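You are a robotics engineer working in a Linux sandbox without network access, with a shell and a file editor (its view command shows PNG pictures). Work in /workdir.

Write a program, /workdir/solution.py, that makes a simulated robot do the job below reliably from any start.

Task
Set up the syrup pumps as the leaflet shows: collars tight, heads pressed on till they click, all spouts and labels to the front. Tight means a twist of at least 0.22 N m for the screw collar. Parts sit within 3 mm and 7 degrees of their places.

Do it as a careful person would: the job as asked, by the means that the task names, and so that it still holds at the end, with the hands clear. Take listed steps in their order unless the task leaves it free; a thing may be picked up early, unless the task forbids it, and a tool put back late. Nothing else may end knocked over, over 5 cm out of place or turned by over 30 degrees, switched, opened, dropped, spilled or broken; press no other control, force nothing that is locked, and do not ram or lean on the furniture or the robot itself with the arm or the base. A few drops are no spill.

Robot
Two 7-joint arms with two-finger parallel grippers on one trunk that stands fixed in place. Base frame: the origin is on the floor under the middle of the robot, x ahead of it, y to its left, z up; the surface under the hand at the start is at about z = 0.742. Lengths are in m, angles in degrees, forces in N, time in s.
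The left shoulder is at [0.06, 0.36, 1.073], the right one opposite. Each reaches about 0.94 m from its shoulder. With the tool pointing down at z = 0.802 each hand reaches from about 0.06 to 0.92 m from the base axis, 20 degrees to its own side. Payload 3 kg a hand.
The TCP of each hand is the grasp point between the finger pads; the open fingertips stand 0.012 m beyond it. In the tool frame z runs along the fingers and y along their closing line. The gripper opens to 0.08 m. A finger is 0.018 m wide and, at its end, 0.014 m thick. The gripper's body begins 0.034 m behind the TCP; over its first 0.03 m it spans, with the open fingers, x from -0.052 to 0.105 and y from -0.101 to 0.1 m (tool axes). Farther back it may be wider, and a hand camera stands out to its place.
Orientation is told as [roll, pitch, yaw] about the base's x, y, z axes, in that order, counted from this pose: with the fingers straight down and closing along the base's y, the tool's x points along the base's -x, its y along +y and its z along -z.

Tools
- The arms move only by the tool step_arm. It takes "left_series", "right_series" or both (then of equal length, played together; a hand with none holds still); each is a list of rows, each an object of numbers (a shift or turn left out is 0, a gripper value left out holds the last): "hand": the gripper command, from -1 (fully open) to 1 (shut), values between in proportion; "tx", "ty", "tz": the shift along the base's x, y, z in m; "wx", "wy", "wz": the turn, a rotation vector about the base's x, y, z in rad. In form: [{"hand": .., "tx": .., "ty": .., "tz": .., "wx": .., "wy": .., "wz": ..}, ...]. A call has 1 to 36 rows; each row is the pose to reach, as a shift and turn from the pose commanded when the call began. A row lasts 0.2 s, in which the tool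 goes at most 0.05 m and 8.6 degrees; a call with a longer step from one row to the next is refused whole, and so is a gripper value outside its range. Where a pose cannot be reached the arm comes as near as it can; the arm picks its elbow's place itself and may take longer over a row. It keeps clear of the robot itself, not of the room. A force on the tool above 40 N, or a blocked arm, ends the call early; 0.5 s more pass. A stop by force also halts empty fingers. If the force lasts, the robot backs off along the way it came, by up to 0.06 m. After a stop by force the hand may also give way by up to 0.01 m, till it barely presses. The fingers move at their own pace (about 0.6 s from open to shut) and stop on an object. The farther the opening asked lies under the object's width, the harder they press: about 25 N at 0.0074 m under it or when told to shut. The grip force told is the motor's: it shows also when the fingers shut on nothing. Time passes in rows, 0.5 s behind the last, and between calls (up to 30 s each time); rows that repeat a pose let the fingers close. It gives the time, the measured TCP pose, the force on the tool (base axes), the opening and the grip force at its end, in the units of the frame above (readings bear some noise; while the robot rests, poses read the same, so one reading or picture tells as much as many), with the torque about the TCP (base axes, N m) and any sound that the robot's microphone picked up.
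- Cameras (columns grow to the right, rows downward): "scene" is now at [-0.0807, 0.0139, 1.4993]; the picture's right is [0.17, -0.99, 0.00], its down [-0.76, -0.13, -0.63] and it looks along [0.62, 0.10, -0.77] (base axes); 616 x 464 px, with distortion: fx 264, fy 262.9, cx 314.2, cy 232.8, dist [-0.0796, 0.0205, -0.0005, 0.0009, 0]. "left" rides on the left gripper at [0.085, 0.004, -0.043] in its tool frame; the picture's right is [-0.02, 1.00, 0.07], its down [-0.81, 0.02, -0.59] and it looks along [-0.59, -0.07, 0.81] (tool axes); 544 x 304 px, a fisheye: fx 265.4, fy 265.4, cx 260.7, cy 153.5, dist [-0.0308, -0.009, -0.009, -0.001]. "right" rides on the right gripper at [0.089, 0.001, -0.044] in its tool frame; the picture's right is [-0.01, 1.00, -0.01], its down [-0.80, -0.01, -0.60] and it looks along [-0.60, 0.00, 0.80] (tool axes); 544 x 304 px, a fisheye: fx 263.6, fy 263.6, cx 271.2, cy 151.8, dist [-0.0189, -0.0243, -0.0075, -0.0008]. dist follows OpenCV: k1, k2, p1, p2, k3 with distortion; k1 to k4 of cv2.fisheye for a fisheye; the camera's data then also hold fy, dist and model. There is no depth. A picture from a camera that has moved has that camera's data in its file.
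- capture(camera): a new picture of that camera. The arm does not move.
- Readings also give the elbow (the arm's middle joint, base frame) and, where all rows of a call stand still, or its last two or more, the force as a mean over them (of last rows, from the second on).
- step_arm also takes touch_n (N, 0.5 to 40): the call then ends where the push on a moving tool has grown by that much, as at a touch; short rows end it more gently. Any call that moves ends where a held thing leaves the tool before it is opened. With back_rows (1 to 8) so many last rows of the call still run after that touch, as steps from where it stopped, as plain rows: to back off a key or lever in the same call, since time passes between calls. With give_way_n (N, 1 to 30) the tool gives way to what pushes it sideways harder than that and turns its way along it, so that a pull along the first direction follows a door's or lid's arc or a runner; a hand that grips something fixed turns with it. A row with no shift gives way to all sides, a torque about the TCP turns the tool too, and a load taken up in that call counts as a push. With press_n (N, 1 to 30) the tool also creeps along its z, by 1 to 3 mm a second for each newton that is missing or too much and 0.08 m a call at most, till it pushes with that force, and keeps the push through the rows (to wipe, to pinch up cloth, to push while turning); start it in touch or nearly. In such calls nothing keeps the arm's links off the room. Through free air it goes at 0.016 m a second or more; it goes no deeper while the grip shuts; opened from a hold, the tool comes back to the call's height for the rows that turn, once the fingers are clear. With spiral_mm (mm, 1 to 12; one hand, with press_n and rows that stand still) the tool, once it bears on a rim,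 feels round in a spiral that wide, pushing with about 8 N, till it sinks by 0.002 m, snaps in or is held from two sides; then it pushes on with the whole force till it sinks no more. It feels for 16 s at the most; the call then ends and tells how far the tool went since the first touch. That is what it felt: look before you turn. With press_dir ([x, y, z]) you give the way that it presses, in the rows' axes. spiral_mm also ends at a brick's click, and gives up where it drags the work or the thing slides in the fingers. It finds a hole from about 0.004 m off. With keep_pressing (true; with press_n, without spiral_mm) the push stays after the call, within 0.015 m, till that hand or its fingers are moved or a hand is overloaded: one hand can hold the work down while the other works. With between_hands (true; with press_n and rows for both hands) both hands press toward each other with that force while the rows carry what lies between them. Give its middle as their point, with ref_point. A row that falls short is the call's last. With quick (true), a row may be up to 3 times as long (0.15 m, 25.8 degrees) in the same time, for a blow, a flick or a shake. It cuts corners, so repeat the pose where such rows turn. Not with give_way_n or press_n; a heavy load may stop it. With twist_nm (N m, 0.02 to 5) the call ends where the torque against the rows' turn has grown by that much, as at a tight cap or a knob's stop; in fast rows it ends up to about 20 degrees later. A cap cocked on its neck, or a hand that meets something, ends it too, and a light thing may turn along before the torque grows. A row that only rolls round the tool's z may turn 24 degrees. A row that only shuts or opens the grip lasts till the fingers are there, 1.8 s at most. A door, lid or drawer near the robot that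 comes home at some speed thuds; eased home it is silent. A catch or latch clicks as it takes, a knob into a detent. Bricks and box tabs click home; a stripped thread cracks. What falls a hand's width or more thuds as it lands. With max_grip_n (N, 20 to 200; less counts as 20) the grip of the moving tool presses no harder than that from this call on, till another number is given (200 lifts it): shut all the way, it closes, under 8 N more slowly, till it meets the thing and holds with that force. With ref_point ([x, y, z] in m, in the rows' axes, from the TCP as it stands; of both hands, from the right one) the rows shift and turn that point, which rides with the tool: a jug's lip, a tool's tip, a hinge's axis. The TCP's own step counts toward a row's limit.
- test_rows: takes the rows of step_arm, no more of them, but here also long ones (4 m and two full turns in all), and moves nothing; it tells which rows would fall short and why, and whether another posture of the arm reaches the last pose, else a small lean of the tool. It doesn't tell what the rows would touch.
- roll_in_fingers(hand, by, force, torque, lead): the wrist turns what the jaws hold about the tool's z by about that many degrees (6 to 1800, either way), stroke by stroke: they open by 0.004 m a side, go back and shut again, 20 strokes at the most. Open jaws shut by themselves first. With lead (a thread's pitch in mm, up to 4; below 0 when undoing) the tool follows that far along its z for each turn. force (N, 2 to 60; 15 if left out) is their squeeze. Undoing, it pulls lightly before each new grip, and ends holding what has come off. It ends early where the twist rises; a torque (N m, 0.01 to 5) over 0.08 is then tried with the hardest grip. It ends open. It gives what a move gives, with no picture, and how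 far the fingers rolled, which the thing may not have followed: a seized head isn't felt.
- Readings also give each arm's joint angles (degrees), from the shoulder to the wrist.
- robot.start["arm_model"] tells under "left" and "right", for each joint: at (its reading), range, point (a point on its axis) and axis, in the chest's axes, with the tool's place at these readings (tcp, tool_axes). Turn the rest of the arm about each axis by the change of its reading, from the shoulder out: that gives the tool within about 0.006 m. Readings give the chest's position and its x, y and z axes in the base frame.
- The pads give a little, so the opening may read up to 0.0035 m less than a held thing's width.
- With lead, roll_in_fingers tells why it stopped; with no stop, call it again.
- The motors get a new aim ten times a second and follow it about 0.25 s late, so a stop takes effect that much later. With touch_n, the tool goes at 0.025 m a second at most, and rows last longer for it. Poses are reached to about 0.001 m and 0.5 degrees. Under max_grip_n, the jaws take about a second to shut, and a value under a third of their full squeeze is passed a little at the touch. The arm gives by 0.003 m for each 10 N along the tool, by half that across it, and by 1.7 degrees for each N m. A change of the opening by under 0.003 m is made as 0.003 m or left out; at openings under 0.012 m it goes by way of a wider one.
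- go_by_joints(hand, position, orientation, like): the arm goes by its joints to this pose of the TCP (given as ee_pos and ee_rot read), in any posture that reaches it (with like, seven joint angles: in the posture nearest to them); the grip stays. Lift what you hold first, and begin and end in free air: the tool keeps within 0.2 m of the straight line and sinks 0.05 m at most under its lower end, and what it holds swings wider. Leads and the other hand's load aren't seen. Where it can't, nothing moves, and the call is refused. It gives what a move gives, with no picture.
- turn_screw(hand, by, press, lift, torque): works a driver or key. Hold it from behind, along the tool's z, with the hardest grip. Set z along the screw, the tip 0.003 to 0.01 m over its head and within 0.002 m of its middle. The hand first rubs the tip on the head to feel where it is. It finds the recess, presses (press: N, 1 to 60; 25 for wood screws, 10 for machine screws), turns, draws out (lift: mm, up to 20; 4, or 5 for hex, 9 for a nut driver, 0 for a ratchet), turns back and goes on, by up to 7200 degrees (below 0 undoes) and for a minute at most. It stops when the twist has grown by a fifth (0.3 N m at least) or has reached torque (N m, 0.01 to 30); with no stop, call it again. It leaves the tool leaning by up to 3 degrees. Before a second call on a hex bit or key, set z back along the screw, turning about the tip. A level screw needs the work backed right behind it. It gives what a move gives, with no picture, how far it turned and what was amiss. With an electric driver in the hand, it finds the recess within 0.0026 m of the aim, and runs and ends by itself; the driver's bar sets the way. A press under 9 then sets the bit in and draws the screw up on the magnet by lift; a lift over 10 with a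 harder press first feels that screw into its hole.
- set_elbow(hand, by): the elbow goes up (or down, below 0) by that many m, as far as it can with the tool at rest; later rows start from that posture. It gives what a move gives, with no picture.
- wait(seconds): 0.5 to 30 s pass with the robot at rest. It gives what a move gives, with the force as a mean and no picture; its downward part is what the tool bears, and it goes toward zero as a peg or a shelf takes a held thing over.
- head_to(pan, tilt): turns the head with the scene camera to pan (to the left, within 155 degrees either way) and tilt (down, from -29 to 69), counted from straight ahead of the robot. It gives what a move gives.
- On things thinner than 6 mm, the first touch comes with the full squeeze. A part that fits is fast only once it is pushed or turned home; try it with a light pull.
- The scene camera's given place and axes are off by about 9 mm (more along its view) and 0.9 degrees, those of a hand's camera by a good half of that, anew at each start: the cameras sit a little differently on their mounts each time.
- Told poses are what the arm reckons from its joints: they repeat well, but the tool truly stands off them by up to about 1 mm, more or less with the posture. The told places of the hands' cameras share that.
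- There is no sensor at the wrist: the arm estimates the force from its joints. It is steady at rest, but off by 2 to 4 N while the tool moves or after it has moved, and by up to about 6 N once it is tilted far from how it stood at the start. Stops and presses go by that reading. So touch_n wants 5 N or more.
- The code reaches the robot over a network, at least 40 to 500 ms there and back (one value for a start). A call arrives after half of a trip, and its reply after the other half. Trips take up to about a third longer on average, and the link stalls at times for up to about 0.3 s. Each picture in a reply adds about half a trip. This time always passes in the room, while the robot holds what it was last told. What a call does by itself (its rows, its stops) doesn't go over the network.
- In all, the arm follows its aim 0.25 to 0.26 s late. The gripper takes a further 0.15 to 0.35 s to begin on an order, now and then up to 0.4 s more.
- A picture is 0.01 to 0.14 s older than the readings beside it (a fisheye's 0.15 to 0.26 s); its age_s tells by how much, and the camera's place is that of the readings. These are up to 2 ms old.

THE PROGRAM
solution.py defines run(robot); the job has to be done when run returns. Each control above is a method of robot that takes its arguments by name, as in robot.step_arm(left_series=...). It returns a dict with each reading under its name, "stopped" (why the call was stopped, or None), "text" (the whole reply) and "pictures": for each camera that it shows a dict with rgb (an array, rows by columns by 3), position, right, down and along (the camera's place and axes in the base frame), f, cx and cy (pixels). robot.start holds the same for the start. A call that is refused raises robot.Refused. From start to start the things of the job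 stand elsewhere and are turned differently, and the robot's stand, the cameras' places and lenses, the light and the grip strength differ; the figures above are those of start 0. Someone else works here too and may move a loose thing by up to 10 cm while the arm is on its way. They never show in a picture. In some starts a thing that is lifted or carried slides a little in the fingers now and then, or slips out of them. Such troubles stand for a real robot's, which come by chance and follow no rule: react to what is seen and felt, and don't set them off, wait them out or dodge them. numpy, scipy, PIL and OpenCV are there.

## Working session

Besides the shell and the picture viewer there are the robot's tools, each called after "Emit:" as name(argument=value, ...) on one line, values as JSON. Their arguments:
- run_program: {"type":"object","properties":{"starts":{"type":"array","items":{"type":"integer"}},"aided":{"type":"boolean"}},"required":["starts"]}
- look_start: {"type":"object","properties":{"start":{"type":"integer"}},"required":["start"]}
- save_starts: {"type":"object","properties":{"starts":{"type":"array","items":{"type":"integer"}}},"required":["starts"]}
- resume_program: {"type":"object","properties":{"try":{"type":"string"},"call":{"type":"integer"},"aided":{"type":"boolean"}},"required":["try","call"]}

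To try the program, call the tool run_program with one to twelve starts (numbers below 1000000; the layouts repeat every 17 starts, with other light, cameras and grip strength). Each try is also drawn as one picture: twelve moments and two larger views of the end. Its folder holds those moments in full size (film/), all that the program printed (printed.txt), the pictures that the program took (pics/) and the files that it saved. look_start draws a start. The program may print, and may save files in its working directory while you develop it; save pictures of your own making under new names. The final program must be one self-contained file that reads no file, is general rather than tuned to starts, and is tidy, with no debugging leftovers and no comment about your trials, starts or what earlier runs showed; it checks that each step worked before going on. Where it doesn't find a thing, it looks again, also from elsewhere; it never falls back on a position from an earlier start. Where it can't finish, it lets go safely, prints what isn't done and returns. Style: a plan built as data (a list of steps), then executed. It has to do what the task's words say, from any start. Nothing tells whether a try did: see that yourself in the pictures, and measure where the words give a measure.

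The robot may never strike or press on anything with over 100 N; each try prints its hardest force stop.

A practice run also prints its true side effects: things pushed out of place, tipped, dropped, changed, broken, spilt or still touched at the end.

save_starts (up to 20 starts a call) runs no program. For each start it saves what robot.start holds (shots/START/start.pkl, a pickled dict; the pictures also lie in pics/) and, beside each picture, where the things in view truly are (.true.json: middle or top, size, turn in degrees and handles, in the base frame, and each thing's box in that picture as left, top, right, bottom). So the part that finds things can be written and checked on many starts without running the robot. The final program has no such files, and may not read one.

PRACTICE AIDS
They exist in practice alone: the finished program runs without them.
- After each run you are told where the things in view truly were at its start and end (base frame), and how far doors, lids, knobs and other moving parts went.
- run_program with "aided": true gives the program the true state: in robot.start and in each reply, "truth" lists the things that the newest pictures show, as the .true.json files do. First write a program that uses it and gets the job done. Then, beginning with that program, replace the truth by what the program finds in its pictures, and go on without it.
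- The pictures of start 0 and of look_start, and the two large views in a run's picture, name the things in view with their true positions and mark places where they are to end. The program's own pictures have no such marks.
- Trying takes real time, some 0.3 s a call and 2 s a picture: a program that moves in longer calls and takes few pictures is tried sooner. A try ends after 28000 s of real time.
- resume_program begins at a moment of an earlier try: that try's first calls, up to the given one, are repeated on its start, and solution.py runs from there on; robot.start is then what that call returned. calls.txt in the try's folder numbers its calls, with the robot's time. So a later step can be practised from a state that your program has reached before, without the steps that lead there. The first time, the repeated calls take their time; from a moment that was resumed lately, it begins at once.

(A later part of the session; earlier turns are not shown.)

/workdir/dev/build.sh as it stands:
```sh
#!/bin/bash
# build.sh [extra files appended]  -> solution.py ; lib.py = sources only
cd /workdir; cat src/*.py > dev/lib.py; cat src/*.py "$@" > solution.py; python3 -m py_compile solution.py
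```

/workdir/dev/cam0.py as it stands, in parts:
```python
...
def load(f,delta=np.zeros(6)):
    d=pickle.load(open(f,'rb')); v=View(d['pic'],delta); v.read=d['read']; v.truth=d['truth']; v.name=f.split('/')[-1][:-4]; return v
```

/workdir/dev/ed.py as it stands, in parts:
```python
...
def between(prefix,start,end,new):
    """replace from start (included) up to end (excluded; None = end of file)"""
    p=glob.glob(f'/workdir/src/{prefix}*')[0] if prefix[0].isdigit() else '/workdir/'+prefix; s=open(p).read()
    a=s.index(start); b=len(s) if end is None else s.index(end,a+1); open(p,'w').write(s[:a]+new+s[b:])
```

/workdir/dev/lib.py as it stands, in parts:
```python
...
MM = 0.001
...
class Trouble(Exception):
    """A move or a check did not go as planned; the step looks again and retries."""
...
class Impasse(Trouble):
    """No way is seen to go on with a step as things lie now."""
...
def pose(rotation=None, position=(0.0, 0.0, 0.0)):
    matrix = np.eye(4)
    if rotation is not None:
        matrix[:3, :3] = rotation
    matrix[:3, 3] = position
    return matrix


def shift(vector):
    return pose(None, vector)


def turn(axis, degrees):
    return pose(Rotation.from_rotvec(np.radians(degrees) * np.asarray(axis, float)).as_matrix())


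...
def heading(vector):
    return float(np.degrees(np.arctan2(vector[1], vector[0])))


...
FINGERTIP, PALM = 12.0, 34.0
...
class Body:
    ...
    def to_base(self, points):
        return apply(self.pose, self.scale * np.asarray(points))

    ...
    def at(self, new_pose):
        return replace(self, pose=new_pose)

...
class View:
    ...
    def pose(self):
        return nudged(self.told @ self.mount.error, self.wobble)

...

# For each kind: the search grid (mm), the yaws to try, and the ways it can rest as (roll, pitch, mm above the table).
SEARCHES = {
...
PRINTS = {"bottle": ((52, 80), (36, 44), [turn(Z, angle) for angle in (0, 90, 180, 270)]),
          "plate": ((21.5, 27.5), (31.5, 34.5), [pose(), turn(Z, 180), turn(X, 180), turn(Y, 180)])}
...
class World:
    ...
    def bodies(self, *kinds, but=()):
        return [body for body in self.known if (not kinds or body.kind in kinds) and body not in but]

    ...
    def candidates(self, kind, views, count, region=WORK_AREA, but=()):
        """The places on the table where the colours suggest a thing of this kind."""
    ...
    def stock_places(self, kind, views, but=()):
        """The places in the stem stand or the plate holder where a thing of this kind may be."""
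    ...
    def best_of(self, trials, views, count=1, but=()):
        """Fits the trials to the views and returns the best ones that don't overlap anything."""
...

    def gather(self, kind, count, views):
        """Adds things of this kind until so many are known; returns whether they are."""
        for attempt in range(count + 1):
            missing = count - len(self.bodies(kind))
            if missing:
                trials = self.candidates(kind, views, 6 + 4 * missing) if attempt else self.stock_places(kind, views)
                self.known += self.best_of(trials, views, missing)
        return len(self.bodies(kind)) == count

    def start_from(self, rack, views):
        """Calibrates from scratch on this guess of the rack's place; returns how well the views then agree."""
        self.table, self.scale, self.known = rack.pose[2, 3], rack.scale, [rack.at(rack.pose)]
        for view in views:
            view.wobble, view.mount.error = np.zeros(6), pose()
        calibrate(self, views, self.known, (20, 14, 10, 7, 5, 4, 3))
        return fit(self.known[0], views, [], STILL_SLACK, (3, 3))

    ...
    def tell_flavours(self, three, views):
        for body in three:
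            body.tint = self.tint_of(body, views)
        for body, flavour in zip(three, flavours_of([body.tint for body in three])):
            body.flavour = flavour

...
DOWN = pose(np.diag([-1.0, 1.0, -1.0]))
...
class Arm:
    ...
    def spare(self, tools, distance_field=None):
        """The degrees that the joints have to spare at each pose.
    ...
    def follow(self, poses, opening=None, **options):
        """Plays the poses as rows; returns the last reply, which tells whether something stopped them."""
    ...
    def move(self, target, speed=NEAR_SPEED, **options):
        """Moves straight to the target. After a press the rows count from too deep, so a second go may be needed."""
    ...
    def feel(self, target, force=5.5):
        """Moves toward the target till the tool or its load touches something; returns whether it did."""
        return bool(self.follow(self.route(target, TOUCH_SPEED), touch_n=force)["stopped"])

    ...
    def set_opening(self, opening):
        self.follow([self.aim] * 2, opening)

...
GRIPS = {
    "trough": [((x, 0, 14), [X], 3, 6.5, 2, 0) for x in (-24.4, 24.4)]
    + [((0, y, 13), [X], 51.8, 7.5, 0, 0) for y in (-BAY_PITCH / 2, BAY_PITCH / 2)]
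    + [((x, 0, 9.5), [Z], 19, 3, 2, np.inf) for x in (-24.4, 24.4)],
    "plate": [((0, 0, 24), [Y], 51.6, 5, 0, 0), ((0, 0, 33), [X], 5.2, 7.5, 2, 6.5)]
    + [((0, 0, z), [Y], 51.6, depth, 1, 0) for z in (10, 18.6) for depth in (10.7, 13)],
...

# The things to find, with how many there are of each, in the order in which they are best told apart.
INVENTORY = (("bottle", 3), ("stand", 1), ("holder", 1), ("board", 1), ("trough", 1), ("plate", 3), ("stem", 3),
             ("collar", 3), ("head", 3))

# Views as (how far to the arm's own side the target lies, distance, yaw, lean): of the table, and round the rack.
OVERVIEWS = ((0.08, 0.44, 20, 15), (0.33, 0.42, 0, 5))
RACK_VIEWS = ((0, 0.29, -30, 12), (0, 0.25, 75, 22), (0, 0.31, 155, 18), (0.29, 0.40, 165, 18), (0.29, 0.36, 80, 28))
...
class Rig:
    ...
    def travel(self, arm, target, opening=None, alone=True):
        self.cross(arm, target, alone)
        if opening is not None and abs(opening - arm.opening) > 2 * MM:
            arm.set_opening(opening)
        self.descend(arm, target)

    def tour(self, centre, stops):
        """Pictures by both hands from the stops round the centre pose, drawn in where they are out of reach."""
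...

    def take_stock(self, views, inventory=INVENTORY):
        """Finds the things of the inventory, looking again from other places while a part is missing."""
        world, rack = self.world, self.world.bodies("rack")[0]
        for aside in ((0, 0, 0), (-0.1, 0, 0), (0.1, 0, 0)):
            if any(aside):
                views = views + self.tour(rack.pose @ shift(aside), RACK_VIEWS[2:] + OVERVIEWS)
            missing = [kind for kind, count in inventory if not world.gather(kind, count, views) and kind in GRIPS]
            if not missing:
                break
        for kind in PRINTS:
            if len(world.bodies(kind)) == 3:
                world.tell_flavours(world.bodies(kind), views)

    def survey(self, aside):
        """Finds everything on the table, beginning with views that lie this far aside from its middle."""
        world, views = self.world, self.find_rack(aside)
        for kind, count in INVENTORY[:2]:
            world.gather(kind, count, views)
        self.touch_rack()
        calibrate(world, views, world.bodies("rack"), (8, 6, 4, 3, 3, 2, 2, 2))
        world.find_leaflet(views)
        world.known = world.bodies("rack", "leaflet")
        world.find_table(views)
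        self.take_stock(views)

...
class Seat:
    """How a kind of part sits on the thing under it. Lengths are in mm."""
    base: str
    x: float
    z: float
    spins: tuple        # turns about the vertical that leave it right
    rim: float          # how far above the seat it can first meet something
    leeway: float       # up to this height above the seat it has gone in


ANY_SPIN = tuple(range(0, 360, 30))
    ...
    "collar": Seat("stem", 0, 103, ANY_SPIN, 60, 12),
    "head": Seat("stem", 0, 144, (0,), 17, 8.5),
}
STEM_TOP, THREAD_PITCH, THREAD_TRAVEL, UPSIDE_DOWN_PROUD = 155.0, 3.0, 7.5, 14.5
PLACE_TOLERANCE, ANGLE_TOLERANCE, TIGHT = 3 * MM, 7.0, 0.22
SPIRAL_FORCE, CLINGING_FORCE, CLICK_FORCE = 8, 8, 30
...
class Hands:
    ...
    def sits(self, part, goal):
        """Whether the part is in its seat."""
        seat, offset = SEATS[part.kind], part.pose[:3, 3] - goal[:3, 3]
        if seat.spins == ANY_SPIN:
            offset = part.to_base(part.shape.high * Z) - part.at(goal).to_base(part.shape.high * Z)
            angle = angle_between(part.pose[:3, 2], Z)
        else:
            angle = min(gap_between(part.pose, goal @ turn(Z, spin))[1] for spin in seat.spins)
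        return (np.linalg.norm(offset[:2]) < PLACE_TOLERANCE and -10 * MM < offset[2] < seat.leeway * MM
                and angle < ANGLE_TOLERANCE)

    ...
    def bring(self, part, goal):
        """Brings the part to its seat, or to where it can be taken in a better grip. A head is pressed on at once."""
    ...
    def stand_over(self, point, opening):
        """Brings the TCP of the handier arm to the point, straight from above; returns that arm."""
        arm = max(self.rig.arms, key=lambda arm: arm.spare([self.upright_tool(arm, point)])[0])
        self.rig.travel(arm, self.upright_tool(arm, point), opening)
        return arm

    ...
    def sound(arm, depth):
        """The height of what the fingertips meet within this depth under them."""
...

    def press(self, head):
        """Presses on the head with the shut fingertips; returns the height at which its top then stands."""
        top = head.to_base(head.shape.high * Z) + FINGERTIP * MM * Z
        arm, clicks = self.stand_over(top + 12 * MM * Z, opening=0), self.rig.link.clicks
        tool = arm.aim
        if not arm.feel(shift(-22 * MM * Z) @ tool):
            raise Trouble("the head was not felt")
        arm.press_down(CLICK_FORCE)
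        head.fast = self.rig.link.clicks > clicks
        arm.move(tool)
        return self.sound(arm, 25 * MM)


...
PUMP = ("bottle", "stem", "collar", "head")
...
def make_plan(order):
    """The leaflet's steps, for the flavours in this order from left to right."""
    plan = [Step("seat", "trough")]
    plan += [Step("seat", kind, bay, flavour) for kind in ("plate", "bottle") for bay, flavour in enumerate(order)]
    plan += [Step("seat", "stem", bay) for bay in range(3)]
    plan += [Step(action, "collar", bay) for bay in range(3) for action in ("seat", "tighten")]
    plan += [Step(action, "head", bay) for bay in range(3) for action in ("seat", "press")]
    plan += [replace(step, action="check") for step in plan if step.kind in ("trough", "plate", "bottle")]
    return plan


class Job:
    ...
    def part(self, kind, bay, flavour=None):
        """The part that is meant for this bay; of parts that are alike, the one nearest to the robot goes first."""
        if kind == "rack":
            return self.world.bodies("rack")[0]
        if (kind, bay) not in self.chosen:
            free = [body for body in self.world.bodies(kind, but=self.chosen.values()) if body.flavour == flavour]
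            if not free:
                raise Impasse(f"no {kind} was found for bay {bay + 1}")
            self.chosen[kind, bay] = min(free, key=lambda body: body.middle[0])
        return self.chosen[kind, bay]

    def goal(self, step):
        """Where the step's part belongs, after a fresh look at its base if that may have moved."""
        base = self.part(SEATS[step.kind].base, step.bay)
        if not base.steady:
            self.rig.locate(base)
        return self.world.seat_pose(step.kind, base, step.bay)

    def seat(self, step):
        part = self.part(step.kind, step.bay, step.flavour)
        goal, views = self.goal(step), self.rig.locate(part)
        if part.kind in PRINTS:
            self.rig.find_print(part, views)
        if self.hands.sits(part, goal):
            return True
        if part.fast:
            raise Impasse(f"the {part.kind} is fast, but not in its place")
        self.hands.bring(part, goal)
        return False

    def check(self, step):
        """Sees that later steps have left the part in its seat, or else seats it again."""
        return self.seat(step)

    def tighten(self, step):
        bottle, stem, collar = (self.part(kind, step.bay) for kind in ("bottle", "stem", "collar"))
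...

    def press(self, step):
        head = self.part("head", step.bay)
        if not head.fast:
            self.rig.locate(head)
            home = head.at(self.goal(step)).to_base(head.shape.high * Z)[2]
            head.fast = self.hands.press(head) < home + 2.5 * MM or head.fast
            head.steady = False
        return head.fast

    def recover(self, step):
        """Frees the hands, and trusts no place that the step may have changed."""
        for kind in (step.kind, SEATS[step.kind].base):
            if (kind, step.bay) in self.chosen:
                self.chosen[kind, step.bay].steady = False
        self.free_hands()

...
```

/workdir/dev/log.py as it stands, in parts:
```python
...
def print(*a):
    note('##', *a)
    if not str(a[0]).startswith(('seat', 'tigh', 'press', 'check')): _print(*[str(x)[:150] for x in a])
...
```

Emit:
resume_program(try="025_start11", call=1299, aided=true)

```text
start 11: the program ran to its end; ended at 2890 s after 15 calls; force stops 0; side effects: none; picture: runs/027_start11/film.png
truly, at the start (base frame, m): drip trough middle [0.501, 0.092, 0.749], turned 88.0 degrees; maple plate middle [0.567, -0.257, 0.763], turned -85.0 degrees; maple bottle middle [0.484, 0.347, 0.798], turned -52.0 degrees; pump stem middle [0.775, -0.145, 0.822], turned 83.0 degrees; berry plate middle [0.561, -0.193, 0.763], turned 97.0 degrees; berry bottle middle [0.556, 0.525, 0.798], turned 118.0 degrees; pump stem middle [0.745, -0.194, 0.822], turned -53.0 degrees; honey plate middle [0.574, -0.333, 0.763], turned -85.0 degrees; honey bottle middle [0.514, 0.25, 0.798], turned 87.0 degrees; pump stem middle [0.714, -0.242, 0.822], turned -71.0 degrees; screw collar middle [0.47, -0.132, 0.75], turned -26.0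 degrees; pump head middle [0.672, 0.485, 0.764], turned -136.0 degrees; screw collar middle [0.456, -0.212, 0.75], turned -174.0 degrees; pump head middle [0.673, 0.38, 0.764], turned -43.0 degrees; screw collar middle [0.478, -0.3, 0.75], turned 24.0 degrees; pump head middle [0.709, 0.293, 0.764], turned 49.0 degrees
truly, at the end (base frame, m): drip trough middle [0.587, 0.097, 0.755], turned 91.0 degrees; maple plate middle [0.625, 0.179, 0.764], turned -89.0 degrees; maple bottle middle [0.674, 0.18, 0.804], turned -89.0 degrees; pump stem middle [0.678, 0.016, 0.832], turned 73.0 degrees; berry plate middle [0.626, 0.096, 0.764], turned -88.0 degrees; berry bottle middle [0.677, 0.097, 0.804], turned -89.0 degrees; pump stem middle [0.677, 0.098, 0.832], turned -50.0 degrees; honey plate middle [0.628, 0.015, 0.764], turned -89.0 degrees; honey bottle middle [0.678, 0.016, 0.804], turned -90.0 degrees; pump stem middle [0.674, 0.179, 0.832], turned -71.0 degrees; screw collar middle [0.677, 0.097, 0.86], turned -46.0 degrees; pump head middle [0.643, 0.178, 0.91], turned -88.0 degrees; screw collar middle [0.674, 0.18, 0.86], turned -102.0 degrees; pump head middle [0.646, 0.097, 0.91], turned -89.0 degrees; screw collar middle [0.678, 0.016, 0.86], turned 70.0 degrees; pump head middle [0.709, 0.293, 0.764], turned 49.0 degrees
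before [0.647, 0.097, 0.913] -89.0 5 [0.896, 0.929] stem [0.677, 0.098, 0.832] -51.0 0 collar -46.0
the left arm did not arrive: it fell short
Not done: seat the head (bay 3)
```

```bash
cd /workdir && dev/C 027_start11 4 15 200
```

```text
4 go_b l 2871.7 [0.679 0.097 0.958] [  0   0 -75] w 0.08 [-2.6, -0.4, 0.2]   
5 step l 2873.3 [0.679 0.098 0.958] [  0   0 -75] w 0.0 [-2.2, -0.6, 0.2]  (2, [0.0, 0.0, 0.0]) 
6 step l 2874.6 [0.678 0.098 0.948] [  0   0 -75] w 0.0 [-2.0, -0.4, -1.2] 9 (2, [-0.0, 0.0, -0.009]) 
7 step l 2876.7 [0.679 0.098 0.936] [  0   0 -75] w 0.0 [-1.7, 0.7, 0.0] 5.5 (8, [0.0, 0.0, -0.022]) stopped in row 7 (left hand): the force on the tool changed by as much as was asked; the commanded pose now lies on the row's line, as far along as the tool got
8 step l 2879.3 [0.68  0.098 0.936] [  1   0 -75] w 0.0 [-8.0, 2.9, 29.8]  (10, [0.0, 0.0, 0.0]) 
9 step l 2880.5 [0.679 0.098 0.936] [  0   0 -75] w 0.0 [2.2, -1.2, 8.4]  (3, [-0.002, -0.0, 0.013]) 
10 step l 2881.7 [0.677 0.099 0.942] [  0   0 -75] w 0.0 [0.7, -0.1, 0.0]  (3, [-0.0, 0.0, 0.013]) 
11 step l 2883.1 [0.677 0.099 0.942] [  0   0 -75] w 0.008 [-1.3, -0.4, -2.3]  (2, [0.0, 0.0, 0.0]) 
12 step r 2884.1 [ 0.326 -0.405  1.144] [0 0 0] w 0.08 [0.3, 0.4, -0.2]  (2, [0.0, 0.0, 0.0]) 
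13 step l 2885.4 [0.677 0.098 0.958] [  0   0 -75] w 0.008 [-0.6, -0.9, -1.4]  (3, [0.0, 0.0, 0.016]) 
14 go_b l 2888.1 [0.395 0.398 1.072] [  0   0 -26] w 0.008 [0.2, -1.0, -0.4]   
15 go_b l 2890.0 [0.241 0.56  1.144] [0 0 0] w 0.008 [-0.8, 0.3, -1.2]   
```

```bash
cd /workdir && dev/p <<'E'
d=pickle.load(open('/workdir/runs/027_start11/log.pkl','rb')); L=d['log']
print({k:v for k,v in L[7][2].items() if not k.startswith('right') and k not in('truth',)})
for f in sorted(glob.glob('/workdir/runs/02[156]*/log.pkl'))[:9]:
    L=pickle.load(open(f,'rb'))['log']
    for i,(name,k,r) in enumerate(L):
        if k.get('press_n',0):
            h='left' if 'left_series' in k else 'right'; p=np.array(r[h+'_ee_pos']); o=[]; cum=np.zeros(3)
            for nn,kk,rr in L[i+1:i+4]:
                if h+'_series' not in kk: break
                row=kk[h+'_series'][-1]; cum+=[row['tx'],row['ty'],row['tz']]; o.append(f"ask {cum[2]*1e3:.0f} off {((rr[h+'_ee_pos']-p-cum)*1e3).round().astype(int)} F{rr[h+'_wrist_force'][2]:.0f}")
            print(f.split('/')[-2],i+1,k['press_n'],'sank %.0f'%((p[2]-L[i-1][2][h+'_ee_pos'][2])*1e3),' | '.join(o[:2]))
E
```

```text
{'stopped': None, 'text': '', 't': 2879.3, 'left_ee_pos': [0.6803, 0.098, 0.9355], 'left_ee_rot': [0.7, -0.2, -74.6], 'left_wrist_force': [-8.0, 2.9, 29.8], 'left_mean force': [-6.38, 2.49, 24.76], 'left_ft_torque': [0.05, 0.39, 0.19], 'left_width': 0.0, 'left_finger_force': 25.5, 'left_joint angles': [22.0, 29.6, 1.1, 97.6, -0.9, 52.2, -51.1], 'left_elbow': [0.2713, 0.2729, 1.307], "left joints allow a turn about the tool's z of": [180.0, -200.0], 'chest position': [-0.0009, -0.0001, 1.073], 'chest axes': [[1.0, 0.0, 0.0009], [0.0, 1.0, 0.0], [-0.0009, 0.0, 1.0]], 'head pan, tilt': [17.5, 46.6], 'pictures': {}}
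021_start10 136 8 sank -11 ask 0 off [0 0 0] F-1 | ask 33 off [0 0 0] F-1
021_start10 200 8 sank -11 ask 0 off [0 0 0] F-0 | ask 33 off [ 0 -1  0] F-1
021_start10 736 30 sank -7 ask 0 off [1 0 0] F0 | ask 25 off [ -3   0 -14] F-1
021_start10 767 8 sank -3 ask 0 off [ 1  0 -4] F29 | ask 0 off [ 2  0 -3] F1
021_start10 768 30 sank -4 ask 0 off [1 0 0] F1 | ask 28 off [ -2   0 -15] F-1
021_start10 892 30 sank -7 ask 0 off [1 0 0] F-1 | ask 25 off [ -1  -2 -19] F-2
021_start14 173 8 sank -11 ask 0 off [0 0 0] F0 | ask 32 off [-2  0 -5] F1
021_start14 266 8 sank -27 ask 0 off [0 0 0] F0 | ask 53 off [ 0 -1  0] F-1
021_start14 681 30 sank -6 ask 0 off [1 1 1] F1 | ask 25 off [ -2   0 -16] F-1
021_start14 853 30 sank -6 ask 0 off [1 0 0] F0 | ask 27 off [ -2   0 -16] F-1
021_start14 928 30 sank -6 ask 0 off [1 1 0] F0 | ask 23 off [ -1   0 -16] F1
021_start15 64 8 sank -6 ask 0 off [0 0 0] F-2 | ask 24 off [-1  0 -4] F-3
021_start15 153 8 sank -10 ask 0 off [0 0 0] F-1 | ask 31 off [0 0 0] F-2
021_start15 189 8 sank -10 ask 0 off [0 0 0] F-1 | ask 31 off [0 0 0] F-1
021_start15 217 8 sank -10 ask 0 off [0 0 0] F-1 | ask 32 off [-1  0  0] F-1
021_start15 830 30 sank -9 ask 0 off [ 1  0 -1] F0 | ask 27 off [ -3   0 -16] F0
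021_start15 864 30 sank -7 ask 0 off [1 1 0] F-0 | ask 26 off [ -2   1 -17] F-1
021_start15 942 30 sank -7 ask 0 off [1 1 0] F-0 | ask 24 off [ -2   1 -18] F-1
021_start16 128 8 sank -11 ask 0 off [-3  0  0] F2 | ask 24 off [1 0 0] F-1
021_start16 227 8 sank -27 ask 0 off [-5  0  0] F3 | ask 53 off [0 0 0] F-1
021_start16 1057 8 sank 0 ask 6 off [ 0  0 -5] F-1 | ask 11 off [ 0  0 -5] F-2
021_start16 1063 30 sank -9 ask 0 off [1 0 0] F-1 | ask 28 off [ -2   1 -15] F-2
021_start16 1098 30 sank -7 ask 0 off [1 1 0] F-1 | ask 25 off [ -2   1 -17] F-1
025_start11 92 8 sank -5 ask 0 off [0 0 0] F-1 | ask 24 off [1 0 0] F-1
025_start11 162 8 sank -12 ask 0 off [0 0 0] F0 | ask 34 off [0 0 0] F-1
025_start11 307 8 sank -12 ask 0 off [-2  0  0] F1 | ask 24 off [-1 -3 -7] F-1
025_start11 548 8 sank -28 ask 0 off [0 0 0] F-0 | ask 52 off [ 0 -8 -5] F-0
025_start11 1214 30 sank -6 ask 0 off [1 1 0] F-1 | ask 25 off [ -2   0 -18] F-1
025_start11 1286 30 sank -6 ask 0 off [1 0 0] F-1 | ask 26 off [ -2   1 -18] F-2
025_start12 154 8 sank -13 ask 0 off [0 0 0] F0 | ask 33 off [0 0 0] F-1
025_start12 480 8 sank -12 ask 0 off [-2 -1  1] F2 | ask 24 off [0 0 0] F-0
025_start12 709 8 sank -31 ask 0 off [0 0 0] F2 | ask 52 off [-1  1 -4] F0
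025_start12 1253 30 sank -7 ask 0 off [1 0 0] F0 | ask 25 off [ -2   0 -14] F0
025_start12 1284 30 sank -6 ask 0 off [1 0 1] F3 | ask 26 off [ -2   1 -16] F0
```

```bash
cd /workdir && dev/e <<'E'
between('50','    def press_down','    def set_opening','''    def spiral(self):
        """Feels round for a way down."""
        self.follow([self.aim] * 3, press_n=8, press_dir=[0, 0, -1], spiral_mm=4)

    def press_down(self, force):
        """Presses down, then takes back most of the way by which the arm has given."""
        self.follow([self.aim] * 10, press_n=force, press_dir=[0, 0, -1])
        self.follow([shift(0.42 * MM * force * Z) @ self.aim] * 2)

''')
sub('50','((0.2 * MM, 0.3), (3 * MM, 3)):','((0.2 * MM, 0.3), (3 * MM, 3), (6 * MM, 4)):')
sub('70','arm.press_down(SPIRAL_FORCE, rows=3, spiral_mm=4)','arm.spiral()')
sub('70','SPIRAL_FORCE, CLINGING_FORCE, CLICK_FORCE = 8, 8, 30','CLINGING_FORCE, CLICK_FORCE = 8, 30')
E
dev/build.sh dev/log.py dev/resume.py tmp/x.py
```

```text
(no output)
```

Emit:
resume_program(try="025_start11", call=1299, aided=true)

```text
start 11: the program ran to its end; ended at 2985 s after 79 calls; force stops 0; side effects: none; picture: runs/028_start11/film.png
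truly, at the start (base frame, m): drip trough middle [0.501, 0.092, 0.749], turned 88.0 degrees; maple plate middle [0.567, -0.257, 0.763], turned -85.0 degrees; maple bottle middle [0.484, 0.347, 0.798], turned -52.0 degrees; pump stem middle [0.775, -0.145, 0.822], turned 83.0 degrees; berry plate middle [0.561, -0.193, 0.763], turned 97.0 degrees; berry bottle middle [0.556, 0.525, 0.798], turned 118.0 degrees; pump stem middle [0.745, -0.194, 0.822], turned -53.0 degrees; honey plate middle [0.574, -0.333, 0.763], turned -85.0 degrees; honey bottle middle [0.514, 0.25, 0.798], turned 87.0 degrees; pump stem middle [0.714, -0.242, 0.822], turned -71.0 degrees; screw collar middle [0.47, -0.132, 0.75], turned -26.0 degrees; pump head middle [0.672, 0.485, 0.764], turned -136.0 degrees; screw collar middle [0.456, -0.212, 0.75], turned -174.0 degrees; pump head middle [0.673, 0.38, 0.764], turned -43.0 degrees; screw collar middle [0.478, -0.3, 0.75], turned 24.0 degrees; pump head middle [0.709, 0.293, 0.764], turned 49.0 degrees
truly, at the end (base frame, m): drip trough middle [0.587, 0.097, 0.755], turned 91.0 degrees; maple plate middle [0.625, 0.179, 0.764], turned -89.0 degrees; maple bottle middle [0.674, 0.18, 0.804], turned -89.0 degrees; pump stem middle [0.678, 0.016, 0.832], turned 73.0 degrees; berry plate middle [0.626, 0.096, 0.764], turned -88.0 degrees; berry bottle middle [0.677, 0.098, 0.804], turned -89.0 degrees; pump stem middle [0.677, 0.098, 0.832], turned -51.0 degrees; honey plate middle [0.628, 0.015, 0.764], turned -89.0 degrees; honey bottle middle [0.678, 0.016, 0.804], turned -90.0 degrees; pump stem middle [0.674, 0.179, 0.832], turned -71.0 degrees; screw collar middle [0.677, 0.098, 0.86], turned -46.0 degrees; pump head middle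 [0.643, 0.178, 0.91], turned -88.0 degrees; screw collar middle [0.674, 0.18, 0.86], turned -102.0 degrees; pump head middle [0.645, 0.098, 0.91], turned -89.0 degrees; screw collar middle [0.678, 0.016, 0.86], turned 70.0 degrees; pump head middle [0.709, 0.293, 0.764], turned 49.0 degrees
before [0.647, 0.097, 0.913] -89.0 5 [0.896, 0.929] stem [0.677, 0.098, 0.832] -51.0 0 collar -46.0
pressed 0.9229999999999999 False
after press [0.646, 0.097, 0.91] -89.0 0 [0.897, 0.923] stem [0.677, 0.098, 0.832] -50.0 0 collar -46.0
w 0.0312
torques [0.16 0.13 0.04 0.3  0.16]
after turn [0.647, 0.11, 0.91] -112.0 0 [0.897, 0.923] stem [0.676, 0.098, 0.832] -50.0 0 collar -46.0
w 0.0316
torques [ 0.04  0.13  0.05 -0.04  0.21]
pull 0.9248 [-1.4 -1.5  0.2]
pull 0.9254 [-1.6 -1.2 -1.6]
pull 0.9261 [-1.  -1.  -1.5]
after turn [0.645, 0.098, 0.91] -89.0 1 [0.897, 0.923] stem [0.677, 0.098, 0.832] -51.0 0 collar -46.0
All steps are done.
```

```bash
cd /workdir && dev/e <<'E'
between('70','    def press(self, head)',None,'''    def press(self, head, goal):
        """Presses the head home and level with the shut fingertips, harder if it has yet to click."""
        top = head.at(goal).to_base(head.shape.high * Z)
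        arm, clicks = self.stand_over(top + (FINGERTIP + 22) * MM * Z, opening=0), self.rig.link.clicks
        tool = arm.aim
        if not arm.feel(shift(-28 * MM * Z) @ tool):
            raise Trouble("the head was not felt")
        arm.press_down(CLICK_FORCE + (-10 if head.fast else 5))
        head.fast |= self.rig.link.clicks > clicks
        arm.move(tool)
        if self.sound(arm, 28 * MM) > top[2] + 2.5 * MM and not head.fast:
            raise Trouble("the head does not click")
        head.pose, head.fast = shift(goal[:3, 3]) @ turn(Z, heading(head.pose[:3, 0])), True

    def turn_spout(self, head, goal):
        """Turns a head that is fast on its stem to the front, by its knob."""
        knob, opening = head.to_base((head.shape.high - 1.5 * MM) * Z), 2 * head.shape.high[0] + 14 * MM
        ways = [[shift(knob) @ turn(Z, heading(place[:3, 0]) + side) @ DOWN for place in (head.pose, goal)]
                for side in (0, 180)]
        arm, (start, end) = max(itertools.product(self.rig.arms, ways), key=lambda way: way[0].spare(way[1]).min())
        self.rig.travel(arm, start, opening)
        arm.set_opening(0)
        arm.move(end)
        arm.set_opening(opening)
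''')
sub('70','''    leeway: float       # up to this height above the seat it has gone in
''','''    leeway: float       # up to this height above the seat it has gone in
    askew: float = 6.5  # by how many degrees it may seem to be turned
''')
sub('70','(0,), 17, 8.5),','(0,), 17, 8.5, askew=3),')
sub('70','and angle < ANGLE_TOLERANCE)','and angle < seat.askew)')
sub('70','PLACE_TOLERANCE, ANGLE_TOLERANCE, TIGHT = 3 * MM, 7.0, 0.22','PLACE_TOLERANCE, TIGHT = 3 * MM, 0.22')
between('80','    def press(self','    def recover','''    def press(self, step):
        head = self.part("head", step.bay)
        if not head.steady and not self.seat(step):
            return False
        self.hands.press(head, self.goal(step))
        return True

''')
sub('80','''        if part.fast:
            raise Impasse(f"the {part.kind} is fast, but not in its place")
        self.hands.bring(part, goal)
        return False
''','''        if not part.fast:
            self.hands.bring(part, goal)
        elif part.kind == "head":
            self.hands.turn_spout(part, goal)
            self.hands.press(part, goal)
            part.pose, part.steady = goal, False
        else:
            raise Impasse(f"the {part.kind} is fast, but not in its place")
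        return False
''')
sub('80','''        return self.seat(step)

    def tighten''','''        self.part(step.kind, step.bay, step.flavour).steady = False
        return self.seat(step)

    def tighten''')
sub('80','''for step in plan if step.kind in ("trough", "plate", "bottle")]''','''for step in plan if step.action == "seat" and step.kind not in PUMP[1:3]]''')
sub('80','''        if (kind, bay) not in self.chosen:
''','''        if (kind, bay) not in self.chosen:
            self.rig.take_stock([], [kind])
''')
between('60','    def take_stock','    def survey','''    def take_stock(self, views, kinds):
        """Finds the things of these kinds that are not known yet, looking from more places while a part is missing."""
        world, rack = self.world, self.world.bodies("rack")[0]
        for aside in (None, -0.1, 0.1):
            if aside:
                views = views + self.tour(rack.pose @ shift(aside * X), RACK_VIEWS[2:] + OVERVIEWS)
            for kind in kinds if views else ():
                world.gather(kind, views)
            if all(len(world.bodies(kind)) == INVENTORY[kind] for kind in kinds if kind in GRIPS):
                break
        for three in map(world.bodies, PRINTS):
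            if len(three) == 3 and not three[0].flavour:
                world.tell_flavours(three, views)

''')
sub('60','''        for kind, count in INVENTORY[:2]:
            world.gather(kind, count, views)
''','''        for tall in ("bottle", "stand"):
            world.gather(tall, views)
''')
sub('60','self.take_stock(views)','self.take_stock(views, INVENTORY)')
between('60','# The things to find','# Views as','')
sub('40','''# For each kind: the search grid''','''# The things to find, with how many there are of each, in the order in which they are best told apart.
INVENTORY = {"bottle": 3, "stand": 1, "holder": 1, "board": 1, "trough": 1, "plate": 3, "stem": 3, "collar": 3,
             "head": 3}

# For each kind: the search grid''')
between('40','    def gather','    def start_from','''    def gather(self, kind, views):
        """Adds those things of this kind that are not known yet, as far as the views show them."""
        for attempt in range(INVENTORY[kind] + 1):
            missing = INVENTORY[kind] - len(self.bodies(kind))
            if missing:
                trials = self.candidates(kind, views, 6 + 4 * missing) if attempt else self.stock_places(kind, views)
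                self.known += self.best_of(trials, views, missing)

''')
E
```

```text
(no output)
```

Emit:
run_program(starts=[39,42,52,53,45,46], aided=true)

```text
start 39: the program ran to its end; ended at 2591 s after 1028 calls; force stops 0; side effects: none; picture: runs/029_start39/film.png
truly, at the start (base frame, m): drip trough middle [0.446, 0.147, 0.754], turned 97.0 degrees; maple plate middle [0.541, -0.205, 0.767], turned 56.0 degrees; maple bottle middle [0.445, 0.33, 0.8], turned -117.0 degrees; pump stem middle [0.716, -0.121, 0.823], turned 133.0 degrees; berry plate middle [0.459, -0.325, 0.767], turned 56.0 degrees; berry bottle middle [0.732, 0.183, 0.8], turned 90.0 degrees; pump stem middle [0.695, -0.171, 0.823], turned -164.0 degrees; honey plate middle [0.5, -0.265, 0.767], turned 56.0 degrees; honey bottle middle [0.608, 0.557, 0.8], turned -105.0 degrees; pump stem middle [0.675, -0.221, 0.823], turned -169.0 degrees; screw collar middle [0.44, -0.074, 0.755], turned 7.0 degrees; pump head middle [0.559, 0.35, 0.77], turned -89.0 degrees; screw collar middle [0.391, -0.252, 0.755], turned 73.0 degrees; pump head middle [0.586, 0.303, 0.77], turned -84.0 degrees; screw collar middle [0.357, -0.324, 0.755], turned 114.0 degrees; pump head middle [0.62, 0.22, 0.758], turned 122.0 degrees
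truly, at the end (base frame, m): drip trough middle [0.531, 0.06, 0.76], turned 82.0 degrees; maple plate middle [0.58, 0.132, 0.768], turned -98.0 degrees; maple bottle middle [0.627, 0.125, 0.806], turned -97.0 degrees; pump stem middle [0.607, -0.029, 0.832], turned 142.0 degrees; berry plate middle [0.57, 0.054, 0.768], turned -98.0 degrees; berry bottle middle [0.617, 0.049, 0.806], turned -98.0 degrees; pump stem middle [0.618, 0.049, 0.832], turned -153.0 degrees; honey plate middle [0.558, -0.022, 0.768], turned -98.0 degrees; honey bottle middle [0.606, -0.029, 0.806], turned -98.0 degrees; pump stem middle [0.627, 0.125, 0.832], turned -127.0 degrees; screw collar middle [0.606, -0.029, 0.859], turned -101.0 degrees; pump head middle [0.598, 0.129, 0.906], turned -99.0 degrees; screw collar middle [0.617, 0.049, 0.859], turned 55.0 degrees; pump head middle [0.588, 0.053, 0.906], turned -98.0 degrees; screw collar middle [0.627, 0.125, 0.859], turned 94.0 degrees; pump head middle [0.578, -0.025, 0.906], turned -98.0 degrees
All steps are done.

start 42: the program ran to its end; ended at 2164 s after 1032 calls; force stops 0; side effects: none; picture: runs/029_start42/film.png
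truly, at the start (base frame, m): drip trough middle [0.465, 0.091, 0.757], turned 80.0 degrees; maple plate middle [0.57, -0.237, 0.771], turned 98.0 degrees; maple bottle middle [0.515, 0.264, 0.805], turned 30.0 degrees; pump stem middle [0.74, -0.258, 0.827], turned -114.0 degrees; berry plate middle [0.581, -0.31, 0.771], turned -81.0 degrees; berry bottle middle [0.551, 0.461, 0.805], turned 97.0 degrees; pump stem middle [0.71, -0.305, 0.827], turned 148.0 degrees; honey plate middle [0.591, -0.384, 0.771], turned 98.0 degrees; honey bottle middle [0.595, 0.346, 0.805], turned -103.0 degrees; pump stem middle [0.681, -0.352, 0.827], turned -141.0 degrees; screw collar middle [0.48, -0.125, 0.758], turned -49.0 degrees; pump head middle [0.749, 0.425, 0.761], turned 99.0 degrees; screw collar middle [0.492, -0.247, 0.758], turned -47.0 degrees; pump head middle [0.671, 0.316, 0.761], turned -162.0 degrees; screw collar middle [0.478, -0.349, 0.758], turned -39.0 degrees; pump head middle [0.69, 0.157, 0.761], turned 37.0 degrees
truly, at the end (base frame, m): drip trough middle [0.572, 0.013, 0.763], turned 86.0 degrees; maple plate middle [0.616, 0.089, 0.772], turned -93.0 degrees; maple bottle middle [0.665, 0.085, 0.81], turned -94.0 degrees; pump stem middle [0.654, -0.071, 0.837], turned -95.0 degrees; berry plate middle [0.611, 0.01, 0.772], turned -93.0 degrees; berry bottle middle [0.66, 0.007, 0.81], turned -94.0 degrees; pump stem middle [0.659, 0.007, 0.837], turned 175.0 degrees; honey plate middle [0.606, -0.068, 0.772], turned -93.0 degrees; honey bottle middle [0.654, -0.071, 0.81], turned -94.0 degrees; pump stem middle [0.664, 0.084, 0.837], turned -86.0 degrees; screw collar middle [0.66, 0.007, 0.865], turned 30.0 degrees; pump head middle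 [0.624, -0.069, 0.912], turned -95.0 degrees; screw collar middle [0.654, -0.071, 0.865], turned 70.0 degrees; pump head middle [0.635, 0.086, 0.912], turned -94.0 degrees; screw collar middle [0.665, 0.085, 0.865], turned 127.0 degrees; pump head middle [0.63, 0.009, 0.912], turned -93.0 degrees
All steps are done.

start 52: the program ran to its end; ended at 2490 s after 1008 calls; force stops 0; side effects: none; picture: runs/029_start52/film.png
truly, at the start (base frame, m): drip trough middle [0.554, 0.156, 0.754], turned 100.0 degrees; maple plate middle [0.64, -0.046, 0.768], turned 83.0 degrees; maple bottle middle [0.569, 0.35, 0.802], turned -22.0 degrees; pump stem middle [0.89, -0.058, 0.826], turned -59.0 degrees; berry plate middle [0.631, -0.114, 0.768], turned 83.0 degrees; berry bottle middle [0.656, 0.63, 0.802], turned 116.0 degrees; pump stem middle [0.865, -0.109, 0.826], turned -149.0 degrees; honey plate middle [0.622, -0.187, 0.768], turned 81.0 degrees; honey bottle middle [0.533, 0.596, 0.802], turned 30.0 degrees; pump stem middle [0.84, -0.16, 0.826], turned 2.0 degrees; screw collar middle [0.565, -0.015, 0.755], turned -90.0 degrees; pump head middle [0.7, 0.538, 0.77], turned -112.0 degrees; screw collar middle [0.55, -0.085, 0.755], turned -102.0 degrees; pump head middle [0.665, 0.475, 0.77], turned -114.0 degrees; screw collar middle [0.563, -0.146, 0.755], turned -79.0 degrees; pump head middle [0.799, 0.324, 0.757], turned 31.0 degrees
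truly, at the end (base frame, m): drip trough middle [0.647, 0.181, 0.76], turned 93.0 degrees; maple plate middle [0.684, 0.264, 0.769], turned -87.0 degrees; maple bottle middle [0.734, 0.266, 0.808], turned -87.0 degrees; pump stem middle [0.741, 0.103, 0.836], turned -52.0 degrees; berry plate middle [0.688, 0.183, 0.769], turned -87.0 degrees; berry bottle middle [0.738, 0.184, 0.808], turned -87.0 degrees; pump stem middle [0.737, 0.185, 0.836], turned -124.0 degrees; honey plate middle [0.692, 0.102, 0.769], turned -87.0 degrees; honey bottle middle [0.742, 0.104, 0.808], turned -87.0 degrees; pump stem middle [0.734, 0.266, 0.836], turned -62.0 degrees; screw collar middle [0.742, 0.104, 0.864], turned -43.0 degrees; pump head middle [0.707, 0.183, 0.913], turned -88.0 degrees; screw collar middle [0.734, 0.266, 0.864], turned -25.0 degrees; pump head middle [0.703, 0.264, 0.913], turned -87.0 degrees; screw collar middle [0.738, 0.184, 0.864], turned -43.0 degrees; pump head middle [0.71, 0.102, 0.913], turned -88.0 degrees
All steps are done.

start 53: the program ran to its end; ended at 2161 s after 955 calls; force stops 0; side effects: none; picture: runs/029_start53/film.png
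truly, at the start (base frame, m): drip trough middle [0.429, 0.032, 0.756], turned 100.0 degrees; maple plate middle [0.555, -0.253, 0.771], turned 101.0 degrees; maple bottle middle [0.338, 0.355, 0.808], turned -158.0 degrees; pump stem middle [0.778, -0.068, 0.833], turned -157.0 degrees; berry plate middle [0.568, -0.322, 0.771], turned -79.0 degrees; berry bottle middle [0.415, 0.232, 0.808], turned 152.0 degrees; pump stem middle [0.76, -0.126, 0.833], turned 141.0 degrees; honey plate middle [0.54, -0.174, 0.771], turned -79.0 degrees; honey bottle middle [0.347, 0.174, 0.808], turned -64.0 degrees; pump stem middle [0.742, -0.183, 0.833], turned -118.0 degrees; screw collar middle [0.453, -0.117, 0.757], turned -179.0 degrees; pump head middle [0.568, 0.465, 0.76], turned -127.0 degrees; screw collar middle [0.408, -0.2, 0.757], turned -125.0 degrees; pump head middle [0.628, 0.368, 0.771], turned 63.0 degrees; screw collar middle [0.429, -0.391, 0.757], turned 106.0 degrees; pump head middle [0.54, 0.309, 0.771], turned -119.0 degrees
truly, at the end (base frame, m): drip trough middle [0.494, 0.054, 0.763], turned 98.0 degrees; maple plate middle [0.526, 0.146, 0.772], turned -83.0 degrees; maple bottle middle [0.578, 0.152, 0.815], turned -83.0 degrees; pump stem middle [0.6, -0.019, 0.844], turned -128.0 degrees; berry plate middle [0.538, 0.059, 0.772], turned -82.0 degrees; berry bottle middle [0.59, 0.067, 0.815], turned -82.0 degrees; pump stem middle [0.59, 0.067, 0.844], turned 159.0 degrees; honey plate middle [0.549, -0.026, 0.772], turned -82.0 degrees; honey bottle middle [0.601, -0.019, 0.815], turned -82.0 degrees; pump stem middle [0.578, 0.152, 0.844], turned -123.0 degrees; screw collar middle [0.601, -0.019, 0.874], turned 179.0 degrees;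 pump head middle [0.558, 0.063, 0.926], turned -82.0 degrees; screw collar middle [0.578, 0.152, 0.874], turned -175.0 degrees; pump head middle [0.568, -0.023, 0.926], turned -84.0 degrees; screw collar middle [0.59, 0.067, 0.874], turned 109.0 degrees; pump head middle [0.545, 0.147, 0.926], turned -82.0 degrees
All steps are done.

start 45: the program ran to its end; ended at 2108 s after 960 calls; force stops 0; side effects: none; picture: runs/029_start45/film.png
truly, at the start (base frame, m): drip trough middle [0.501, 0.092, 0.749], turned 88.0 degrees; maple plate middle [0.567, -0.257, 0.763], turned -85.0 degrees; maple bottle middle [0.484, 0.347, 0.798], turned -52.0 degrees; pump stem middle [0.775, -0.145, 0.822], turned 83.0 degrees; berry plate middle [0.561, -0.193, 0.763], turned 97.0 degrees; berry bottle middle [0.556, 0.525, 0.798], turned 118.0 degrees; pump stem middle [0.745, -0.194, 0.822], turned -53.0 degrees; honey plate middle [0.574, -0.333, 0.763], turned -85.0 degrees; honey bottle middle [0.514, 0.25, 0.798], turned 87.0 degrees; pump stem middle [0.714, -0.242, 0.822], turned -71.0 degrees; screw collar middle [0.47, -0.132, 0.75], turned -26.0 degrees; pump head middle [0.672, 0.485, 0.764], turned -136.0 degrees; screw collar middle [0.456, -0.212, 0.75], turned -174.0 degrees; pump head middle [0.673, 0.38, 0.764], turned -43.0 degrees; screw collar middle [0.478, -0.3, 0.75], turned 24.0 degrees; pump head middle [0.709, 0.293, 0.764], turned 49.0 degrees
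truly, at the end (base frame, m): drip trough middle [0.586, 0.096, 0.755], turned 91.0 degrees; maple plate middle [0.625, 0.179, 0.764], turned -89.0 degrees; maple bottle middle [0.676, 0.179, 0.804], turned -89.0 degrees; pump stem middle [0.68, 0.016, 0.832], turned 87.0 degrees; berry plate middle [0.626, 0.098, 0.764], turned -90.0 degrees; berry bottle middle [0.677, 0.098, 0.804], turned -89.0 degrees; pump stem middle [0.677, 0.098, 0.832], turned -48.0 degrees; honey plate middle [0.628, 0.015, 0.764], turned -89.0 degrees; honey bottle middle [0.679, 0.016, 0.804], turned -89.0 degrees; pump stem middle [0.675, 0.179, 0.832], turned -6.0 degrees; screw collar middle [0.677, 0.098, 0.86], turned -28.0 degrees; pump head middle [0.644, 0.178, 0.91], turned -88.0 degrees; screw collar middle [0.676, 0.179, 0.86], turned -100.0 degrees; pump head middle [0.646, 0.097, 0.91], turned -89.0 degrees; screw collar middle [0.679, 0.016, 0.86], turned -44.0 degrees; pump head middle [0.648, 0.016, 0.91], turned -89.0 degrees
All steps are done.

start 46: the program ran to its end; ended at 2808 s after 1147 calls; force stops 0; side effects: none; picture: runs/029_start46/film.png
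truly, at the start (base frame, m): drip trough middle [0.377, 0.119, 0.742], turned 112.0 degrees; maple plate middle [0.555, -0.178, 0.757], turned 97.0 degrees; maple bottle middle [0.345, 0.438, 0.793], turned 177.0 degrees; pump stem middle [0.669, -0.073, 0.818], turned 51.0 degrees; berry plate middle [0.545, -0.098, 0.757], turned 97.0 degrees; berry bottle middle [0.33, 0.289, 0.793], turned 117.0 degrees; pump stem middle [0.707, -0.12, 0.818], turned 65.0 degrees; honey plate middle [0.565, -0.258, 0.757], turned 97.0 degrees; honey bottle middle [0.426, 0.338, 0.793], turned -177.0 degrees; pump stem middle [0.745, -0.166, 0.818], turned -18.0 degrees; screw collar middle [0.423, -0.084, 0.743], turned -35.0 degrees; pump head middle [0.519, 0.53, 0.758], turned 156.0 degrees; screw collar middle [0.436, -0.145, 0.743], turned -66.0 degrees; pump head middle [0.513, 0.429, 0.755], turned -70.0 degrees; screw collar middle [0.462, -0.277, 0.743], turned -155.0 degrees; pump head middle [0.575, 0.315, 0.746], turned -50.0 degrees
truly, at the end (base frame, m): drip trough middle [0.49, 0.128, 0.748], turned 104.0 degrees; maple plate middle [0.511, 0.221, 0.758], turned -76.0 degrees; maple bottle middle [0.563, 0.234, 0.8], turned -76.0 degrees; pump stem middle [0.563, 0.233, 0.829], turned 22.0 degrees; berry plate middle [0.532, 0.138, 0.758], turned -76.0 degrees; berry bottle middle [0.583, 0.151, 0.8], turned -76.0 degrees; pump stem middle [0.582, 0.151, 0.829], turned 89.0 degrees; honey plate middle [0.552, 0.054, 0.758], turned -76.0 degrees; honey bottle middle [0.604, 0.066, 0.8], turned -76.0 degrees; pump stem middle [0.604, 0.066, 0.829], turned -21.0 degrees; screw collar middle [0.563, 0.234, 0.859], turned 40.0 degrees; pump head middle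 [0.551, 0.143, 0.911], turned -75.0 degrees; screw collar middle [0.583, 0.151, 0.859], turned -92.0 degrees; pump head middle [0.531, 0.225, 0.911], turned -76.0 degrees; screw collar middle [0.604, 0.066, 0.859], turned -146.0 degrees; pump head middle [0.572, 0.058, 0.911], turned -76.0 degrees
All steps are done.
```

```bash
cd /workdir; cat > dev/T <<'E'
#!/bin/bash
# dev/T 029 : troubles of all starts of a run
for d in /workdir/runs/$1*; do echo "== $(basename $d) $(grep -h 'END' $d/log.txt)"; grep -h "##\|False [0-9]\|INJECT\|Traceback\|search_for" $d/log.txt | grep -v "All steps" | sed 's/ the / /g; s/  */ /g' | cut -c1-${2:-120}; done
E
chmod +x dev/T; dev/T 029; grep -h wind_up runs/029*/log.txt | awk '{printf "%s ", $3}'; echo; grep -h sounded runs/029*/log.txt | awk '{printf "%s ", $3}'
```

```text
== 029_start39 [1028] END cpu 183
[464] confirm False 0.01 moved 0.0 0.0 err 52.2 40.7 -0.5 yaw 0 tilt 0/0
[464] ## seat collar (bay 2): collar is no longer where it was
[485] remeasure False 0.01 0.01 moved 0.0 0.0 err 52.2 40.7 -0.5 yaw 0 tilt 0/0
[501] search_for moved 66.7 54.7 err -0.6 -0.0 -0.5 yaw -0 tilt 0/0
== 029_start42 [1032] END cpu 174
[230] ## seat honey bottle (bay 3): bottle has slipped out of fingers
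[251] search_for moved 54.1 97.6 err -0.7 -0.6 -1.8 yaw -89 tilt 0/0
[292] confirm False 0.22 moved 0.0 0.0 err 0.2 1.1 -0.9 yaw 0 tilt 0/0
== 029_start45 [960] END cpu 150
== 029_start46 [1147] END cpu 306
[59] ## seat trough (bay 2): trough has slipped out of fingers
[79] search_for moved 147.9 9.4 err -0.4 -0.7 0.2 yaw -1 tilt 0/0
[94] ## seat trough (bay 2): trough has slipped out of fingers
[114] search_for moved 89.7 0.9 err -0.3 -1.3 0.2 yaw 0 tilt 0/0
[157] ## seat maple plate (bay 1): plate has slipped out of fingers
[180] search_for moved 65.0 179.2 err 0.3 -0.9 -2.7 yaw 179 tilt 5/0
[315] ## seat berry bottle (bay 2): bottle has slipped out of fingers
[339] search_for moved 52.0 83.8 err -0.1 -0.3 0.1 yaw 90 tilt 0/0
[852] ## seat head (bay 2): head has slipped out of fingers
[892] search_for moved 176.2 180.0 err -0.1 -0.1 1.2 yaw -0 tilt 180/180
[906] ## seat head (bay 2): left arm did not arrive: stopped in row 4 (left hand): force on tool changed by as much as w
== 029_start52 [1008] END cpu 181
[282] ## seat stem (bay 1): right arm did not arrive: it fell short
== 029_start53 [955] END cpu 161
[452] confirm False 0.16 moved 0.0 0.0 err 0.2 1.9 -3.9 yaw -0 tilt 0/0
0.49: 0.29: 0.31: 0.34: 0.35: 0.40: 0.37: 0.36: 0.41: 0.53: 0.48: 0.54: 0.54: 0.46: 0.46: 0.51: 0.52: 0.47: 
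116.4 116.5 116.9 169.7 169.7 169.7 170.0 117.3 117.4 117.6 170.4 170.4 170.8 116.9 116.9 116.9 170.1 169.9 170.1 116.7 116.1 116.6 170.0 169.9 169.9 116.7 116.9 116.6 169.9 169.9 169.8 117.1 117.1 117.0 169.9 170.3 170.5 170.3 
```

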